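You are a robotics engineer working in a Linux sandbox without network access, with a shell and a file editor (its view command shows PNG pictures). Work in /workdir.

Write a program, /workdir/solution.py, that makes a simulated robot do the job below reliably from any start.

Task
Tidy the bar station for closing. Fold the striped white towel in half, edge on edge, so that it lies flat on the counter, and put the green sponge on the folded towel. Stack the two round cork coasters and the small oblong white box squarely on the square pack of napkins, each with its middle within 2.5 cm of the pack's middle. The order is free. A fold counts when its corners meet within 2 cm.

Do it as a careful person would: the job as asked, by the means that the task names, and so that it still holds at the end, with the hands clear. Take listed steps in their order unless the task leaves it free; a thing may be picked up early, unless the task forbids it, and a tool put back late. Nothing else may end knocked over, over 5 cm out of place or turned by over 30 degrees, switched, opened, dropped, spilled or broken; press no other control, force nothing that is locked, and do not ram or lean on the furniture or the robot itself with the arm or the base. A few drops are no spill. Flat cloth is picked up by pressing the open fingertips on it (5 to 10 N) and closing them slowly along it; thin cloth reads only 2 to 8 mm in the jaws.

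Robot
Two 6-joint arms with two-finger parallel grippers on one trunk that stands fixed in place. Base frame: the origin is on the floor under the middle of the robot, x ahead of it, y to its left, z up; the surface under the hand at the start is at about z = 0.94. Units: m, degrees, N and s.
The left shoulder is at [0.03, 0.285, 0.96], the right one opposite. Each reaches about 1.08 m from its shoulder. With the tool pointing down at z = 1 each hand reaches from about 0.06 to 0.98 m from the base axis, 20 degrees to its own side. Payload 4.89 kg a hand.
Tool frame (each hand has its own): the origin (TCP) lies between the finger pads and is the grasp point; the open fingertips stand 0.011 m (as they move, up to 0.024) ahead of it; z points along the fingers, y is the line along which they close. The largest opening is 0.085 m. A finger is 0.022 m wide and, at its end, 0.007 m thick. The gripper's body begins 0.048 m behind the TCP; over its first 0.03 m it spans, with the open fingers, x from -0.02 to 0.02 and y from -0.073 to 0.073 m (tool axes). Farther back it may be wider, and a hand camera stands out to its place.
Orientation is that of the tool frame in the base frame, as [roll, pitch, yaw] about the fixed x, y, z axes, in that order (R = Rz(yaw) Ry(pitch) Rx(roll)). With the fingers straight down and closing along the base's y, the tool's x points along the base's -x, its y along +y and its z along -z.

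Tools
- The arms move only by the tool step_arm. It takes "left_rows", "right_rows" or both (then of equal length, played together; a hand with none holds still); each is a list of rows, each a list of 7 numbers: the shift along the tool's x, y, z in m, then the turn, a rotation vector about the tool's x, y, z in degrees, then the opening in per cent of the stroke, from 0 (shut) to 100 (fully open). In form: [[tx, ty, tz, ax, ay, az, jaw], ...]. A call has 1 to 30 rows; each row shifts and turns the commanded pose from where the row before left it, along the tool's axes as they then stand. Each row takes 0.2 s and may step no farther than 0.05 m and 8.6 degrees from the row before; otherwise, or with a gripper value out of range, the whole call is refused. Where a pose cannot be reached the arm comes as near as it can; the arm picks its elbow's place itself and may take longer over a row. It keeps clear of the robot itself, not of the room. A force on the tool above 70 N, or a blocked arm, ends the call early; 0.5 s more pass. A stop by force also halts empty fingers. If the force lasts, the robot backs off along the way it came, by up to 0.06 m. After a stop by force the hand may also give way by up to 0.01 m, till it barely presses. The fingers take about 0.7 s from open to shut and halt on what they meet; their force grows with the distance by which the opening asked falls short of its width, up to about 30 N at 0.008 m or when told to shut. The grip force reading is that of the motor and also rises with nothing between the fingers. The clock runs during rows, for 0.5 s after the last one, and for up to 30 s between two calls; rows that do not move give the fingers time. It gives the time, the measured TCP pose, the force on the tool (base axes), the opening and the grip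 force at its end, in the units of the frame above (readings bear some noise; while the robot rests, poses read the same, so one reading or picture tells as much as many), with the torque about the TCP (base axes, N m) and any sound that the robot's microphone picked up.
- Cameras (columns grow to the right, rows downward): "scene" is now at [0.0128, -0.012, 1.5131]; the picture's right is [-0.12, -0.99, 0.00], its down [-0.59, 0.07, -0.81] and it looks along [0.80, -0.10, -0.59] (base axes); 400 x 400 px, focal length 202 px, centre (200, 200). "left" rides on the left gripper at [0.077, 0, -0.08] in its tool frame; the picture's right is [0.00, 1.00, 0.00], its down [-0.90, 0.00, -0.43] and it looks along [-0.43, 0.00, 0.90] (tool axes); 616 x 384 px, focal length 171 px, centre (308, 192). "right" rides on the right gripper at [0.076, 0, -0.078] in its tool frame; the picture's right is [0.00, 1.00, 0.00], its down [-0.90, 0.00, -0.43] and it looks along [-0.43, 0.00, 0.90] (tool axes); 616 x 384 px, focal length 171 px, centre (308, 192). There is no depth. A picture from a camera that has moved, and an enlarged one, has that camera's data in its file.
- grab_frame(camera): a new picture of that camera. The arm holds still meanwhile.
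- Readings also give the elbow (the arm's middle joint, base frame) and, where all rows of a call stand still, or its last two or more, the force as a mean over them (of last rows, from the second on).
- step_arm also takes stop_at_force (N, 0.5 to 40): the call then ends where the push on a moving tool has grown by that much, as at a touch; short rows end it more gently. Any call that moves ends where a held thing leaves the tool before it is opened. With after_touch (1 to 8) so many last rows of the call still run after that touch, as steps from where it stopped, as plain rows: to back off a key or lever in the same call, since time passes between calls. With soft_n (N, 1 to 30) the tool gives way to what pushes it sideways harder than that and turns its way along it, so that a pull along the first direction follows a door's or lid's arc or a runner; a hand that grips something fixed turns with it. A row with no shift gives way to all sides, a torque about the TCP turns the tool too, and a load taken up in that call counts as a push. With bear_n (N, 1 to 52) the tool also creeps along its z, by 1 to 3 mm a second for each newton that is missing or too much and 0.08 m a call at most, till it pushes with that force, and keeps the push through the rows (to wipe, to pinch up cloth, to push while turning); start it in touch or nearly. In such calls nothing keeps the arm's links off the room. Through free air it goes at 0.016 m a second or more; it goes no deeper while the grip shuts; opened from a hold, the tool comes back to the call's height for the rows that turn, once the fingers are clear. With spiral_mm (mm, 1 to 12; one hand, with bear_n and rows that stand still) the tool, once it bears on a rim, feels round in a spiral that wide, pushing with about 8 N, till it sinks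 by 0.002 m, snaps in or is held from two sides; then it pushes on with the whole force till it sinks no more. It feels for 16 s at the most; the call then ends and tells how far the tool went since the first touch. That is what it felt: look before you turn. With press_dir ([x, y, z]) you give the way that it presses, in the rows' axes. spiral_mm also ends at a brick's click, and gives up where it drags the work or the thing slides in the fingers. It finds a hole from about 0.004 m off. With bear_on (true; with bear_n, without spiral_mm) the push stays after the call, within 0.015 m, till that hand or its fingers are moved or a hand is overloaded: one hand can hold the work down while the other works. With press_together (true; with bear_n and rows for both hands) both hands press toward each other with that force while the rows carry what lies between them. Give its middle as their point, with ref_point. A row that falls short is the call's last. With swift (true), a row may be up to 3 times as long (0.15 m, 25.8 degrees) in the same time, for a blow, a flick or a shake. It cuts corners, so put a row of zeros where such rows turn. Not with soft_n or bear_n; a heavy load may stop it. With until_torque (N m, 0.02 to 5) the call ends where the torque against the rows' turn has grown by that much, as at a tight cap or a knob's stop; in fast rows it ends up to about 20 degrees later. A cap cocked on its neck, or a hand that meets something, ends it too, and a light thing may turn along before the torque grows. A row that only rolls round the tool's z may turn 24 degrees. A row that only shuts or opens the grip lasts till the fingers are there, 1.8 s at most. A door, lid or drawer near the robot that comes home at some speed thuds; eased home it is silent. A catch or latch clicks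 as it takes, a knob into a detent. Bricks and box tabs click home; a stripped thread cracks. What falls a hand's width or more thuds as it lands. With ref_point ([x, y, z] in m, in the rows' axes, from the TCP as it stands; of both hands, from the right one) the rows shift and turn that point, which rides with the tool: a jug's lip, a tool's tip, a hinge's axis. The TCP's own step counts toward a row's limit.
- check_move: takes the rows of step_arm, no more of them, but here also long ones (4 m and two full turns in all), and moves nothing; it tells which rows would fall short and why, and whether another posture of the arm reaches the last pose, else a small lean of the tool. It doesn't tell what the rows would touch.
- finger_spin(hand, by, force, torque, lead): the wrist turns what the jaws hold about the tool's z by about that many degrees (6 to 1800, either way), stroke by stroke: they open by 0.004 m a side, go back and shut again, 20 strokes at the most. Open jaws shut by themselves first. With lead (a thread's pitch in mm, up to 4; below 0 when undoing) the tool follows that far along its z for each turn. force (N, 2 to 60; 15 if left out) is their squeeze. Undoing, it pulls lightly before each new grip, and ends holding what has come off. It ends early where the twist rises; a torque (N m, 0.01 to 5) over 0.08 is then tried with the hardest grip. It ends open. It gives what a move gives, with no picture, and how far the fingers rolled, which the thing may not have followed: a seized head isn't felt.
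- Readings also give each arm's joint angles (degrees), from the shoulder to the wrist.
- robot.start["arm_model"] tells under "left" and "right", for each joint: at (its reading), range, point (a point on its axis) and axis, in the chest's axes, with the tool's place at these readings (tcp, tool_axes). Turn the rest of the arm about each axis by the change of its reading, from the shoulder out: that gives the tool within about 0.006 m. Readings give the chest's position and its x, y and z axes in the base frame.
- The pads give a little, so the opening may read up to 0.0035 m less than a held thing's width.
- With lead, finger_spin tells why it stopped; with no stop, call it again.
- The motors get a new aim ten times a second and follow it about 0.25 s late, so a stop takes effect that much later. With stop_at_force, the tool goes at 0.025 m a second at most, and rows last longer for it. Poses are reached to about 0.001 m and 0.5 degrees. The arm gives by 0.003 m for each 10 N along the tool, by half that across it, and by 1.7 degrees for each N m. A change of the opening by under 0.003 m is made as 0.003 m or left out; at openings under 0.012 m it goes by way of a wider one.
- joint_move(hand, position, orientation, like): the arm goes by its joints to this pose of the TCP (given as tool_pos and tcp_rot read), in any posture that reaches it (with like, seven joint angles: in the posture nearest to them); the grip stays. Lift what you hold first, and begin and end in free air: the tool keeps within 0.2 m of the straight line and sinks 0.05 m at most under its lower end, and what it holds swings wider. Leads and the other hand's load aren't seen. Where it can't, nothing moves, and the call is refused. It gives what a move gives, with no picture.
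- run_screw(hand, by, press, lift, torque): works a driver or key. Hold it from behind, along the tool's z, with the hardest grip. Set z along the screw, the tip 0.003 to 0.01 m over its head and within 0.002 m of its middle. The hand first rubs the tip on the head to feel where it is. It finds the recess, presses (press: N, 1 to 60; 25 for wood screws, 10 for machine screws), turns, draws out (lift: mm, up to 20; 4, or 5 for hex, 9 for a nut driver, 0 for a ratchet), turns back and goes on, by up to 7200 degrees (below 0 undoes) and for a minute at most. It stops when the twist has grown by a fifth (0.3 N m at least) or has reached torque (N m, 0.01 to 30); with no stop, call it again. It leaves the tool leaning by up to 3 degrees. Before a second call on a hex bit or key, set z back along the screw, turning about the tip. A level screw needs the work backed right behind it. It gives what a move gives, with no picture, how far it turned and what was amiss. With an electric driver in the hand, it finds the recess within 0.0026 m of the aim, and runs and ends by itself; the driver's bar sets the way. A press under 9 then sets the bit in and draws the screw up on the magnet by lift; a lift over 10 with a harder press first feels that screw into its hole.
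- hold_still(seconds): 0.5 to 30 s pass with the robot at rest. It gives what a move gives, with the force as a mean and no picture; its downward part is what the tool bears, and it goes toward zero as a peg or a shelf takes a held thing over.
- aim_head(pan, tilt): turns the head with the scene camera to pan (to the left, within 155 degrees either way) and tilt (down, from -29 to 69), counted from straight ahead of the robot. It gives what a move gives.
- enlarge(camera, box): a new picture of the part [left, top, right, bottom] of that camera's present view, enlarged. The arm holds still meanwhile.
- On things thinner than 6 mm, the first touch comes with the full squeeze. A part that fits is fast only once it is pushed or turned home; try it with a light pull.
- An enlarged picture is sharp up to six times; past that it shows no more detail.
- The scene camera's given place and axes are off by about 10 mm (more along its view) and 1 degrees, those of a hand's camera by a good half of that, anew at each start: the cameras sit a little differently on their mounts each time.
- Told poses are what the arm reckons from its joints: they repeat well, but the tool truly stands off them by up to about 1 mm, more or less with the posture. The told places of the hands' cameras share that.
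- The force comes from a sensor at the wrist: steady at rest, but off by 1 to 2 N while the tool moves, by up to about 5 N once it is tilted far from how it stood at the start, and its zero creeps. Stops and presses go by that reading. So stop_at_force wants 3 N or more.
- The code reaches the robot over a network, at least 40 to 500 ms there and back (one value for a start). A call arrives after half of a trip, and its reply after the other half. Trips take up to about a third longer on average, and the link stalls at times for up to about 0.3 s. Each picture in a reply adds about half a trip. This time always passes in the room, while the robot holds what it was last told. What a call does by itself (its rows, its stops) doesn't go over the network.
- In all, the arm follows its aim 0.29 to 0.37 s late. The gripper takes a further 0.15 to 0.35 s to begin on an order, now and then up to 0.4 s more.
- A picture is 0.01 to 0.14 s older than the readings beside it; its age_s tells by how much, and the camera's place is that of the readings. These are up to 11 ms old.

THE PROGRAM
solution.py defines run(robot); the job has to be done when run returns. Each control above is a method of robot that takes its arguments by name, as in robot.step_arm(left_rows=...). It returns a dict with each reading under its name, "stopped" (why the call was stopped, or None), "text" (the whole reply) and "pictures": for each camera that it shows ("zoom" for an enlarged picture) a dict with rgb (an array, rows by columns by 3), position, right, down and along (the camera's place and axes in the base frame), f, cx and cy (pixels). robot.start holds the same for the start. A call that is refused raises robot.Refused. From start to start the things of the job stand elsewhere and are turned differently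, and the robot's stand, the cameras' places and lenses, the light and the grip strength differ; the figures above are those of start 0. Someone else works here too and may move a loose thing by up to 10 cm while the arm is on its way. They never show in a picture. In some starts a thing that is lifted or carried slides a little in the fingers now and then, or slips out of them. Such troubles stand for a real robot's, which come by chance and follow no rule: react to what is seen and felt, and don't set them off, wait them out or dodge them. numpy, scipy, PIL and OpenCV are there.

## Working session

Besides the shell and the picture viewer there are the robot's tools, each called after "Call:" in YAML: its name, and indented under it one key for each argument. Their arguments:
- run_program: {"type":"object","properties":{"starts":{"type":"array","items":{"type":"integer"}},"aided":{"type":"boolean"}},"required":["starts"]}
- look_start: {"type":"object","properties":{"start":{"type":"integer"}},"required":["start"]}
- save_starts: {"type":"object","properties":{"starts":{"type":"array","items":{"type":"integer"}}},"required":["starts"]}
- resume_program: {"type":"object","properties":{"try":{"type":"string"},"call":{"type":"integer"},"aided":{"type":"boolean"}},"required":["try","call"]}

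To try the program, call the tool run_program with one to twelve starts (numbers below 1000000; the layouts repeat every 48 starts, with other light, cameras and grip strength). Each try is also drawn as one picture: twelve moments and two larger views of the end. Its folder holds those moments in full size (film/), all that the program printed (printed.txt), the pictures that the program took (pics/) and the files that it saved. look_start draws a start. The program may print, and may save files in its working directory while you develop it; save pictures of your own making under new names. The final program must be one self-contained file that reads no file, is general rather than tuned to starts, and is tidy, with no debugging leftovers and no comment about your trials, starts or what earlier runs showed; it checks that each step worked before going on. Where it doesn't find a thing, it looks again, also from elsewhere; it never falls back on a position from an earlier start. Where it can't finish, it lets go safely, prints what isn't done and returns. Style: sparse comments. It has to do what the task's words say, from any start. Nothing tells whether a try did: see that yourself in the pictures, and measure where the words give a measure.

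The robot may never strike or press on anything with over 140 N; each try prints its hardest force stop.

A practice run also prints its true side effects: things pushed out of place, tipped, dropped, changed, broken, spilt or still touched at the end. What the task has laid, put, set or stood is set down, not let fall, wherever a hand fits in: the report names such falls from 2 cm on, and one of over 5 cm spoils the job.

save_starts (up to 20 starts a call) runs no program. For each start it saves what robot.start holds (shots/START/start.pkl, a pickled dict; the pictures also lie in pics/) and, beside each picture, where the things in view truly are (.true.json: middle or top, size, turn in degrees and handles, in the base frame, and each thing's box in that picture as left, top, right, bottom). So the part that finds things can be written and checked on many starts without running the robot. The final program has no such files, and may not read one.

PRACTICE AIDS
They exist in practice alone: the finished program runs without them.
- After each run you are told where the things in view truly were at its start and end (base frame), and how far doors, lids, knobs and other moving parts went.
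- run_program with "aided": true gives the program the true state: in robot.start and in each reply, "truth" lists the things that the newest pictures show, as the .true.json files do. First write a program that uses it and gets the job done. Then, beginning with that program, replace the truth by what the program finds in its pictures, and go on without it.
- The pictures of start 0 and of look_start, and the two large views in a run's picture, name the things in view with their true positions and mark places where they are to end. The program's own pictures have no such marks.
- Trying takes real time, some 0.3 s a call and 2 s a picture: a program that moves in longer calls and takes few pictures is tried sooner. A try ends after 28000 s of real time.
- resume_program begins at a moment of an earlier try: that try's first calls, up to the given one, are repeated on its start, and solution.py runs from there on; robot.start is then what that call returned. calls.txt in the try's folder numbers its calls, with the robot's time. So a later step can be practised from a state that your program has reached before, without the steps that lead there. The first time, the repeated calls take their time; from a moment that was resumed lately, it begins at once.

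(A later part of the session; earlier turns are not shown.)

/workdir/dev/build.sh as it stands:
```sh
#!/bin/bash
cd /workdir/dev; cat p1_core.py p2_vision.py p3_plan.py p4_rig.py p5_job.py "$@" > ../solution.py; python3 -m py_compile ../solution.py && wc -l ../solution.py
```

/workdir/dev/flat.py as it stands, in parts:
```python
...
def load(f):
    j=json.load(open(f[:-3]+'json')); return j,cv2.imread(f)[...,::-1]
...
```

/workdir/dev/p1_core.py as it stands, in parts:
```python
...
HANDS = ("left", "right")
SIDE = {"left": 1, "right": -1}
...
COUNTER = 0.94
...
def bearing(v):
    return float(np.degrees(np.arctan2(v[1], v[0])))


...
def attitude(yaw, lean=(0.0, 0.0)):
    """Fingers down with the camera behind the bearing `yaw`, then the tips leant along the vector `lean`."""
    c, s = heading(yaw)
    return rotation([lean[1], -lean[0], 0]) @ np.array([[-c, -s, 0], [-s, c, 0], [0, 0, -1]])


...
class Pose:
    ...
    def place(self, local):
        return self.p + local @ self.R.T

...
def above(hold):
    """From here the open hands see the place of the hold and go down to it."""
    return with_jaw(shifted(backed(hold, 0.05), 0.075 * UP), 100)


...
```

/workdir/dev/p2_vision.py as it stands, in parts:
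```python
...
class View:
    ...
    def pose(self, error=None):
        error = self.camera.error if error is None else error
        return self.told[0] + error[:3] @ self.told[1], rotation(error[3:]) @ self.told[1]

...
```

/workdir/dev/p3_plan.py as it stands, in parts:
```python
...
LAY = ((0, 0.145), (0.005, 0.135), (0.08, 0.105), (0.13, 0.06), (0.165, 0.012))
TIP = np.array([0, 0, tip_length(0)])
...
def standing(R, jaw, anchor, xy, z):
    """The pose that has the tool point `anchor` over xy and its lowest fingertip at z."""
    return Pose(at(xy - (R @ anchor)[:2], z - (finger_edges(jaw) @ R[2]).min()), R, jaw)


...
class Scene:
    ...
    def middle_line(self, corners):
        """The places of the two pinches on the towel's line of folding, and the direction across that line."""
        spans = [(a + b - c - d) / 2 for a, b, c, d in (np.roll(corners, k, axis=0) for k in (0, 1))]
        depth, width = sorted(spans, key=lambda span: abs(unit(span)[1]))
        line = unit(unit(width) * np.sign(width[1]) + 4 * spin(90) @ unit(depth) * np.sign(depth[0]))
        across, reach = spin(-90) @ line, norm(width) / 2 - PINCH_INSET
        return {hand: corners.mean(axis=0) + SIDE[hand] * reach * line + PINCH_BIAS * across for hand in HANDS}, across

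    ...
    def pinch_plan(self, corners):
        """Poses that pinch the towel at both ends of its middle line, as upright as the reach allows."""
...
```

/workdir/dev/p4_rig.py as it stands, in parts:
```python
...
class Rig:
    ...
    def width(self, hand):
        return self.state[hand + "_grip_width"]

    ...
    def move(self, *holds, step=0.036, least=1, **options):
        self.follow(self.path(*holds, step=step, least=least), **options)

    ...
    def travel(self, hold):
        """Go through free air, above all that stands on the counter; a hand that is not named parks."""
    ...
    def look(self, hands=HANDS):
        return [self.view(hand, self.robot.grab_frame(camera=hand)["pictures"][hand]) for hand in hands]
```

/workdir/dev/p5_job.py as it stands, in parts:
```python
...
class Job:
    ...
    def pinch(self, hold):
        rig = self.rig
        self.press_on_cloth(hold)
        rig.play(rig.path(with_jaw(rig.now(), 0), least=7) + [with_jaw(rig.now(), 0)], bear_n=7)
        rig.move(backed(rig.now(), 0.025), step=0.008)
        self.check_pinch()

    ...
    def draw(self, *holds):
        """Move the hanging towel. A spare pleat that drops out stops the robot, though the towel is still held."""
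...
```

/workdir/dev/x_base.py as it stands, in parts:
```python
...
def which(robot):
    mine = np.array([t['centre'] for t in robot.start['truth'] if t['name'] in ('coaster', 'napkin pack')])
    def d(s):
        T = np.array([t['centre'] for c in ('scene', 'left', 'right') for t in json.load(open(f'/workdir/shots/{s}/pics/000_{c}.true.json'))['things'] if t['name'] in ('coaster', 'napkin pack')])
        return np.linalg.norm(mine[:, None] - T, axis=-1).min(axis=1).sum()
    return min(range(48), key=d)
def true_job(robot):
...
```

```bash
cd /workdir/dev; cat > x10.py <<'E'
C_ = ((0, 0.175), (0.005, 0.155), (0.09, 0.11), (0.14, 0.06), (0.18, 0.012))
LAYS = {'A': (0.07, LAY, (22,) * 5, 0.015), 'B': (0.07, ((0, 0.175), (0.005, 0.145), (0.08, 0.105), (0.13, 0.06), (0.165, 0.012)), (22,) * 5, 0.015),
        'C': (0.07, C_, (22,) * 5, 0.015), 'D': (0.09, ((0, 0.175), (0.005, 0.155), (0.11, 0.11), (0.165, 0.06), (0.205, 0.012)), (22,) * 5, 0.015),
        'E': (0.07, C_, (0, 0, 12, 22, 22), 0.015), 'F': (0.07, C_, (22,) * 5, 0.03)}
def run(robot):
    global PINCH_BIAS
    s = which(robot); rng = np.random.default_rng(int(time.time() * 1000) % 100000)
    job = true_job(robot); rig = job.rig; K0 = job.corners; out = []
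    def corners():
        return np.array([t for t in rig.state['truth'] if t['name'] == 'bar towel'][0]['own_corners'])
    def snap(): return corners(), {h: rig.pose(h).place(TIP) for h in HANDS}
    places, across = job.scene.middle_line(K0)
    def at_(d, z, lean): return {h: standing(attitude(bearing(across) - SIDE[h] * 90, lean * across), 0, TIP, xy + d * across, COUNTER + z) for h, xy in places.items()}
    PINCH_BIAS = rng.uniform(0.001, 0.007); hold = job.scene.pinch_plan(K0)
    rig.travel(above(hold)); rig.robot.grab_frame(camera='left'); job.pinch(hold); pinched = snap(); rig.look()
    for k, v in enumerate(rng.permutation(list(LAYS) * 2)):
        ahead, prof, leans, step = LAYS[v]; way = [at_(ahead - d, z, l) for (d, z), l in zip(prof, leans)]
        if k: rig.move(at_(-0.07, 0.1, 10), at_(-0.08, 0.17, 0), at_(-0.07, 0.15, 0), at_(-0.02, 0.09, 0), at_(0.01, 0.035, 0), step=0.02)
        job.draw(way[0]); top = snap()
        rig.move(*way[1:], step=step)
        out.append(dict(v=v, k=k, K0=K0, across=across, pinched=pinched, top=top, down=snap(), w=[rig.width(h) for h in HANDS])); pickle.dump(out, open('samples.pkl', 'wb'))
E
./build.sh x_base.py x10.py
```

```text
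1552 ../solution.py
```

Call:
run_program:
  starts: [49,50,51,52,53,54,55,56]
  aided: true

```text
start 49: the program ran to its end; ended at 175 s after 45 calls; force stops 0; side effects: bar towel is still touched; picture: runs/037_start49/film.png
truly, at the start (base frame, m): bar towel middle [0.594, 0.232, 0.941], its own corners [[0.739, 0.074, 0.941], [0.742, 0.375, 0.941], [0.458, 0.383, 0.941], [0.456, 0.082, 0.943]], 100% lying open; coaster middle [0.489, -0.07, 0.943], turned 16.0 degrees; napkin pack middle [0.867, -0.147, 0.96], turned 131.0 degrees; coaster middle [0.568, -0.216, 0.943], turned -56.0 degrees; cocktail pick box middle [0.833, 0.128, 0.955], turned 90.0 degrees; sponge middle [0.952, 0.298, 0.956]; rinser plate middle [0.745, -0.288, 0.963], slid to -0.0 (shut 0.0, open 0.006)
truly, at the end (base frame, m): bar towel middle [0.559, 0.233, 0.944], its own corners [[0.621, 0.08, 0.947], [0.601, 0.376, 0.961], [0.641, 0.379, 0.941], [0.589, 0.09, 0.941]], 51% lying open; coaster middle [0.489, -0.07, 0.943], turned 16.0 degrees; napkin pack middle [0.867, -0.147, 0.96], turned 131.0 degrees; coaster middle [0.568, -0.216, 0.943], turned -56.0 degrees; cocktail pick box middle [0.833, 0.128, 0.955], turned 90.0 degrees; sponge middle [0.952, 0.298, 0.956]
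truly, parts that move: rinser plate slides from 0 (shut) to 6 (open) mm: -0 at the start, -0 to -0 on the way, -0 at the end

start 50: the program ran to its end; ended at 170 s after 45 calls; force stops 0; side effects: bar towel is still touched; picture: runs/037_start50/film.png
truly, at the start (base frame, m): bar towel middle [0.544, 0.231, 0.941], its own corners [[0.69, 0.073, 0.941], [0.692, 0.375, 0.941], [0.408, 0.383, 0.941], [0.406, 0.082, 0.943]], 100% lying open; mixing counter top [0.76, -0.6, 0.94], turned 90.0 degrees; coaster middle [0.462, 0.007, 0.943], turned 69.0 degrees; napkin pack middle [0.92, 0.036, 0.96], turned 97.0 degrees; coaster middle [0.531, -0.155, 0.943], turned 85.0 degrees; cocktail pick box middle [0.807, 0.155, 0.955], turned 90.0 degrees; sponge middle [0.949, 0.305, 0.956]; rinser plate middle [0.695, -0.288, 0.963], slid to -0.0 (shut 0.0, open 0.006); ice block middle [0.64, -0.508, 1.01], turned 85.0 degrees; small shaker tin middle [0.775, -0.525, 1.183], turned 90.0 degrees
truly, at the end (base frame, m): bar towel middle [0.496, 0.234, 0.943], its own corners [[0.561, 0.081, 0.943], [0.55, 0.382, 0.952], [0.574, 0.381, 0.941], [0.566, 0.08, 0.941]], 52% lying open; coaster middle [0.462, 0.007, 0.943], turned 69.0 degrees; napkin pack middle [0.92, 0.036, 0.96], turned 97.0 degrees; coaster middle [0.531, -0.155, 0.943], turned 85.0 degrees; cocktail pick box middle [0.807, 0.155, 0.955], turned 90.0 degrees; sponge middle [0.949, 0.305, 0.956]
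truly, parts that move: rinser plate slides from 0 (shut) to 6 (open) mm: -0 at the start, -0 to -0 on the way, -0 at the end

start 51: the program ran to its end; ended at 163 s after 45 calls; force stops 0; side effects: bar towel is still touched; picture: runs/037_start51/film.png
truly, at the start (base frame, m): bar towel middle [0.544, 0.131, 0.941], its own corners [[0.69, -0.027, 0.941], [0.692, 0.275, 0.941], [0.408, 0.283, 0.941], [0.406, -0.018, 0.943]], 100% lying open; mixing counter top [0.76, -0.7, 0.94], turned 90.0 degrees; coaster middle [0.594, -0.196, 0.943], turned -92.0 degrees; napkin pack middle [0.731, -0.099, 0.96], turned 138.0 degrees; coaster middle [0.542, -0.389, 0.943], turned 117.0 degrees; cocktail pick box middle [1.012, -0.031, 0.955], turned 90.0 degrees; sponge middle [0.78, 0.108, 0.956]; rinser plate middle [0.695, -0.388, 0.963], slid to -0.0 (shut 0.0, open 0.006); ice block middle [0.64, -0.608, 1.01], turned 85.0 degrees
truly, at the end (base frame, m): bar towel middle [0.514, 0.133, 0.944], its own corners [[0.576, -0.023, 0.943], [0.58, 0.278, 0.943], [0.591, 0.279, 0.941], [0.579, -0.022, 0.941]], 52% lying open; napkin pack middle [0.731, -0.099, 0.96], turned 138.0 degrees; cocktail pick box middle [1.012, -0.031, 0.955], turned 90.0 degrees; sponge middle [0.78, 0.108, 0.956]
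truly, parts that move: rinser plate slides from 0 (shut) to 6 (open) mm: -0 at the start, -0 to -0 on the way, -0 at the end

start 52: the program ran to its end; ended at 174 s after 45 calls; force stops 0; side effects: bar towel is still touched; picture: runs/037_start52/film.png
truly, at the start (base frame, m): bar towel middle [0.544, 0.182, 0.941], its own corners [[0.69, 0.024, 0.941], [0.692, 0.325, 0.941], [0.408, 0.333, 0.941], [0.406, 0.032, 0.943]], 100% lying open; mixing counter top [0.76, -0.65, 0.94], turned 90.0 degrees; coaster middle [0.576, -0.159, 0.943], turned 167.0 degrees; napkin pack middle [0.906, -0.043, 0.96], turned 166.0 degrees; coaster middle [0.527, -0.321, 0.943], turned -154.0 degrees; cocktail pick box middle [0.782, 0.014, 0.955], turned 90.0 degrees; sponge middle [0.89, 0.263, 0.956]; rinser plate middle [0.695, -0.338, 0.963], slid to -0.0 (shut 0.0, open 0.006)
truly, at the end (base frame, m): bar towel middle [0.514, 0.183, 0.944], its own corners [[0.577, 0.028, 0.943], [0.579, 0.329, 0.943], [0.59, 0.33, 0.941], [0.58, 0.029, 0.941]], 51% lying open; napkin pack middle [0.906, -0.043, 0.96], turned 166.0 degrees; coaster middle [0.527, -0.321, 0.943], turned -154.0 degrees; cocktail pick box middle [0.782, 0.014, 0.955], turned 90.0 degrees; sponge middle [0.89, 0.263, 0.956]
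truly, parts that move: rinser plate slides from 0 (shut) to 6 (open) mm: -0 at the start, -0 to -0 on the way, -0 at the end

start 53: the program ran to its end; ended at 179 s after 45 calls; force stops 0; side effects: bar towel is still touched; picture: runs/037_start53/film.png
truly, at the start (base frame, m): bar towel middle [0.544, 0.231, 0.941], its own corners [[0.69, 0.073, 0.941], [0.692, 0.375, 0.941], [0.408, 0.383, 0.941], [0.406, 0.082, 0.943]], 100% lying open; coaster middle [0.442, -0.037, 0.943], turned 159.0 degrees; napkin pack middle [0.738, -0.127, 0.96], turned -166.0 degrees; coaster middle [0.542, -0.199, 0.943], turned 67.0 degrees; cocktail pick box middle [1.021, -0.06, 0.955], turned 90.0 degrees; sponge middle [0.99, 0.157, 0.956]; rinser plate middle [0.695, -0.288, 0.963], slid to -0.0 (shut 0.0, open 0.006); ice block middle [0.64, -0.508, 1.01], turned 85.0 degrees; small shaker tin middle [0.775, -0.525, 1.183], turned 90.0 degrees; shaker tin middle [0.775, -0.525, 1.05], turned 90.0 degrees; cutting board middle [0.579, -0.584, 0.96], turned 92.0 degrees
truly, at the end (base frame, m): bar towel middle [0.493, 0.233, 0.944], its own corners [[0.553, 0.076, 0.943], [0.56, 0.378, 0.943], [0.571, 0.379, 0.941], [0.558, 0.078, 0.941]], 52% lying open; coaster middle [0.442, -0.037, 0.943], turned 159.0 degrees; napkin pack middle [0.738, -0.127, 0.96], turned -166.0 degrees; coaster middle [0.542, -0.199, 0.943], turned 67.0 degrees; cocktail pick box middle [1.021, -0.06, 0.955], turned 90.0 degrees; sponge middle [0.99, 0.157, 0.956]
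truly, parts that move: rinser plate slides from 0 (shut) to 6 (open) mm: -0 at the start, -0 to -0 on the way, -0 at the end

start 54: the program ran to its end; ended at 161 s after 45 calls; force stops 0; side effects: bar towel is still touched; picture: runs/037_start54/film.png
truly, at the start (base frame, m): bar towel middle [0.594, 0.231, 0.941], its own corners [[0.74, 0.073, 0.941], [0.742, 0.375, 0.941], [0.458, 0.383, 0.941], [0.456, 0.082, 0.943]], 100% lying open; coaster middle [0.506, -0.147, 0.943], turned 108.0 degrees; napkin pack middle [0.864, 0.106, 0.96], turned -106.0 degrees; coaster middle [0.598, -0.309, 0.943], turned 142.0 degrees; cocktail pick box middle [0.975, 0.006, 0.955], turned 90.0 degrees; sponge middle [0.933, 0.3, 0.956]
truly, at the end (base frame, m): bar towel middle [0.547, 0.234, 0.944], its own corners [[0.608, 0.078, 0.941], [0.615, 0.378, 0.944], [0.625, 0.38, 0.941], [0.577, 0.084, 0.942]], 48% lying open; coaster middle [0.506, -0.147, 0.943], turned 108.0 degrees; napkin pack middle [0.864, 0.106, 0.96], turned -106.0 degrees; coaster middle [0.598, -0.309, 0.943], turned 142.0 degrees; cocktail pick box middle [0.975, 0.006, 0.955], turned 90.0 degrees; sponge middle [0.933, 0.3, 0.956]
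truly, parts that move: rinser plate slides from 0 (shut) to 6 (open) mm: -0 at the start, -0 to -0 on the way, -0 at the end

start 55: the program ran to its end; ended at 183 s after 45 calls; force stops 0; side effects: bar towel is still touched; picture: runs/037_start55/film.png
truly, at the start (base frame, m): bar towel middle [0.544, 0.181, 0.941], its own corners [[0.69, 0.023, 0.941], [0.692, 0.325, 0.941], [0.408, 0.333, 0.941], [0.406, 0.032, 0.943]], 100% lying open; mixing counter top [0.76, -0.65, 0.94], turned 90.0 degrees; coaster middle [0.451, -0.095, 0.943], turned -73.0 degrees; napkin pack middle [0.605, -0.051, 0.96], turned 14.0 degrees; coaster middle [0.493, -0.275, 0.943], turned 129.0 degrees; cocktail pick box middle [0.921, -0.164, 0.955], turned 90.0 degrees; sponge middle [1.0, 0.097, 0.956]; rinser plate middle [0.695, -0.338, 0.963], slid to -0.0 (shut 0.0, open 0.006); ice block middle [0.64, -0.558, 1.01], turned 85.0 degrees
truly, at the end (base frame, m): bar towel middle [0.497, 0.184, 0.944], its own corners [[0.563, 0.032, 0.943], [0.55, 0.333, 0.95], [0.573, 0.333, 0.941], [0.569, 0.031, 0.941]], 52% lying open; coaster middle [0.451, -0.095, 0.943], turned -73.0 degrees; napkin pack middle [0.605, -0.051, 0.96], turned 14.0 degrees; coaster middle [0.493, -0.275, 0.943], turned 129.0 degrees; cocktail pick box middle [0.921, -0.164, 0.955], turned 90.0 degrees; sponge middle [1.0, 0.097, 0.956]
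truly, parts that move: rinser plate slides from 0 (shut) to 6 (open) mm: -0 at the start, -0 to -0 on the way, -0 at the end

start 56: the program ran to its end; ended at 177 s after 45 calls; force stops 0; side effects: bar towel is still touched; picture: runs/037_start56/film.png
truly, at the start (base frame, m): bar towel middle [0.544, 0.231, 0.941], its own corners [[0.69, 0.073, 0.941], [0.692, 0.375, 0.941], [0.408, 0.383, 0.941], [0.406, 0.082, 0.943]], 100% lying open; coaster middle [0.451, -0.182, 0.943], turned 4.0 degrees; napkin pack middle [0.513, -0.023, 0.96], turned 25.0 degrees; coaster middle [0.505, -0.319, 0.943], turned -36.0 degrees; cocktail pick box middle [0.937, 0.033, 0.955], turned 90.0 degrees; sponge middle [0.865, 0.231, 0.956]; rinser plate middle [0.695, -0.288, 0.963], slid to -0.0 (shut 0.0, open 0.006); ice block middle [0.64, -0.508, 1.01], turned 85.0 degrees; small shaker tin middle [0.775, -0.525, 1.183], turned 90.0 degrees; shaker tin middle [0.775, -0.525, 1.05], turned 90.0 degrees; cutting board middle [0.579, -0.584, 0.96], turned 92.0 degrees
truly, at the end (base frame, m): bar towel middle [0.494, 0.234, 0.944], its own corners [[0.558, 0.081, 0.943], [0.549, 0.382, 0.951], [0.572, 0.381, 0.941], [0.561, 0.08, 0.941]], 51% lying open; coaster middle [0.451, -0.182, 0.943], turned 4.0 degrees; napkin pack middle [0.513, -0.023, 0.96], turned 25.0 degrees; coaster middle [0.505, -0.319, 0.943], turned -36.0 degrees; cocktail pick box middle [0.937, 0.033, 0.955], turned 90.0 degrees; sponge middle [0.865, 0.231, 0.956]
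truly, parts that move: rinser plate slides from 0 (shut) to 6 (open) mm: -0 at the start, -0 to -0 on the way, -0 at the end
```

```bash
cd /workdir; cat > dev/ana10.py <<'E'
import pickle,glob,sys,numpy as np,collections
np.set_printoptions(precision=1,suppress=True,linewidth=220,sign=' ')
R=collections.defaultdict(list)
for f in sorted(sum((glob.glob(f'/workdir/runs/{r}_*/samples.pkl') for r in sys.argv[1:]),[])):
    S=pickle.load(open(f,'rb')); row=[]
    for s in S:
        ac=s['across']; line=np.array([-ac[1],ac[0]]); K0=s['K0'][:,:2]; c=K0.mean(0); r=[]
        for h,sg in (('left',1),('right',-1)):
            n,fa=sorted([k for k in range(4) if (K0[k]-c)@line*sg>0],key=lambda k:K0[k]@ac)
            K,p=s['pinched']; pn,pf=-(K[n]-p[h])[:2]@ac*1e3,(K[fa]-p[h])[:2]@ac*1e3
            K,p=s['down']; dn,df=(K[n]-p[h])[:2]@ac*1e3,(K[fa]-p[h])[:2]@ac*1e3
            r+=[pf-pn,pn-dn,pf-df]
        R[s['v']].append(r); row.append(f"{s['v']}{r[1]:.0f}/{r[2]:.0f},{r[4]:.0f}/{r[5]:.0f}")
    print(f.split('/')[-2][4:],f'{r[0]:.0f} {r[3]:.0f}',np.round(np.array(S[0]['w'])*1e3),' '.join(row))
for v,r in sorted(R.items()):
    r=np.array(r); near=r[:,[1,4]].ravel(); far=r[:,[2,5]].ravel()
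    print(v,len(r),'near slack',np.quantile(near,[.1,.5,.75,.9,1]),'far slack',np.quantile(far,[.1,.5,.75,.9,1]),'bad',(np.abs(near-far-2)>8).sum())
E
python3 dev/ana10.py 037
```

```text
start49 -22 -3 [ 2.  5.] B-3/-5,-0/2 E-1/-6,1/-0 D-3/0,1/2 A-3/4,1/1 E-1/9,2/0 C-2/13,37/3 D-3/14,39/3 F-2/15,39/3 C-2/14,39/1 B-3/15,38/2 F-3/16,39/2 A-3/15,37/1
start50 -21 -6 [ 2.  6.] B-2/-4,-2/-2 E-1/-4,-3/-4 C-0/-1,-3/-2 D-2/2,-4/-3 F-1/1,-3/-2 B-1/3,-3/-2 D-2/2,-3/-2 A-1/1,-3/-2 A-1/2,-3/-2 F-1/3,-3/-2 C-1/3,-3/-2 E-2/1,-3/-4
start51 -13 -5 [ 8.  7.] C-1/-4,-2/-5 E-1/-2,-2/-5 F-2/-3,-2/-6 D-1/-3,-3/-5 E-1/-3,-2/-5 B-1/-3,-3/-5 F-1/-3,-3/-6 B-1/-3,-3/-5 A-1/-3,-2/-5 C-1/-3,-2/-4 D-2/-4,-3/-4 A-1/-3,-3/-5
start52 -14 -5 [ 7.  7.] F-0/-4,-4/-6 A0/-4,-3/-5 E1/-5,-4/-6 E0/-4,-4/-7 D-0/-4,-4/-5 D-2/-3,-4/-5 B-2/-5,-3/-5 A-1/-4,-4/-6 C-1/-5,-4/-5 C-1/-4,-3/-5 F-2/-4,-3/-6 B-1/-4,-4/-5
start53 -13 -4 [ 6.  6.] A-3/-6,-3/-3 B-3/-5,-2/-1 E-2/-5,-3/-3 F-2/-6,-2/-2 F-3/-5,-2/-2 B-2/-5,-2/-2 A-3/-5,-3/-3 C-3/-5,-2/-1 E-3/-5,-2/-2 D-3/-5,-2/-2 C-3/-4,-1/-1 D-3/-5,-2/-1
start54 -9 -3 [ 8.  6.] A1/-4,-2/-3 A-1/-2,-4/-3 F-1/-3,-3/-4 C-1/-2,37/-2 E-2/-1,34/-3 B-2/-2,34/-1 D-2/-1,33/-2 B-2/-2,33/-2 D-3/-1,34/-1 F-1/-0,33/-2 E-2/0,33/-3 C-2/-1,33/-1
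start55 -20 -3 [ 2.  7.] B-1/-3,-6/-3 C-1/-3,-5/-2 A-1/-2,-6/-3 C-1/-2,-6/-3 F-0/-2,-6/-3 A-0/-1,-6/-3 D-0/-2,-7/-3 E-1/-1,-6/-4 B-1/1,-6/-3 E-1/-1,-6/-3 D-1/1,-6/-2 F-1/2,-7/-4
start56 -23 -5 [ 2.  5.] F-1/-5,-1/-1 E-1/-6,0/-0 B-1/-5,2/0 D-2/-4,0/-0 F-1/-3,2/-1 A-1/-2,0/-0 B-1/-2,1/0 C-1/-1,1/-1 A-2/-0,-0/-1 C-1/-1,1/-1 D-1/-0,1/-1 E1/1,-0/-2
A 16 near slack [-3.9 -1.9 -0.8  0.4 36.6] far slack [-5.1 -2.7 -0.7  1.4 15.2] bad 3
B 16 near slack [-3.1 -1.9 -0.9  1.8 38.2] far slack [-5.3 -2.5 -1.4  1.7 14.5] bad 4
C 16 near slack [-3.4 -1.3 -0.6 30.  38.8] far slack [-4.5 -2.  -0.9  2.4 14. ] bad 6
D 16 near slack [-3.7 -1.9 -0.8  1.  38.8] far slack [-4.7 -1.8 -0.3  1.9 13.7] bad 4
E 16 near slack [-3.8 -1.4 -0.1  0.9 34.1] far slack [-5.9 -3.1 -0.9  0.5  8.8] bad 3
F 16 near slack [-3.5 -1.8 -0.7  1.6 39.3] far slack [-5.7 -2.5 -0.7  2.6 15.5] bad 5
```

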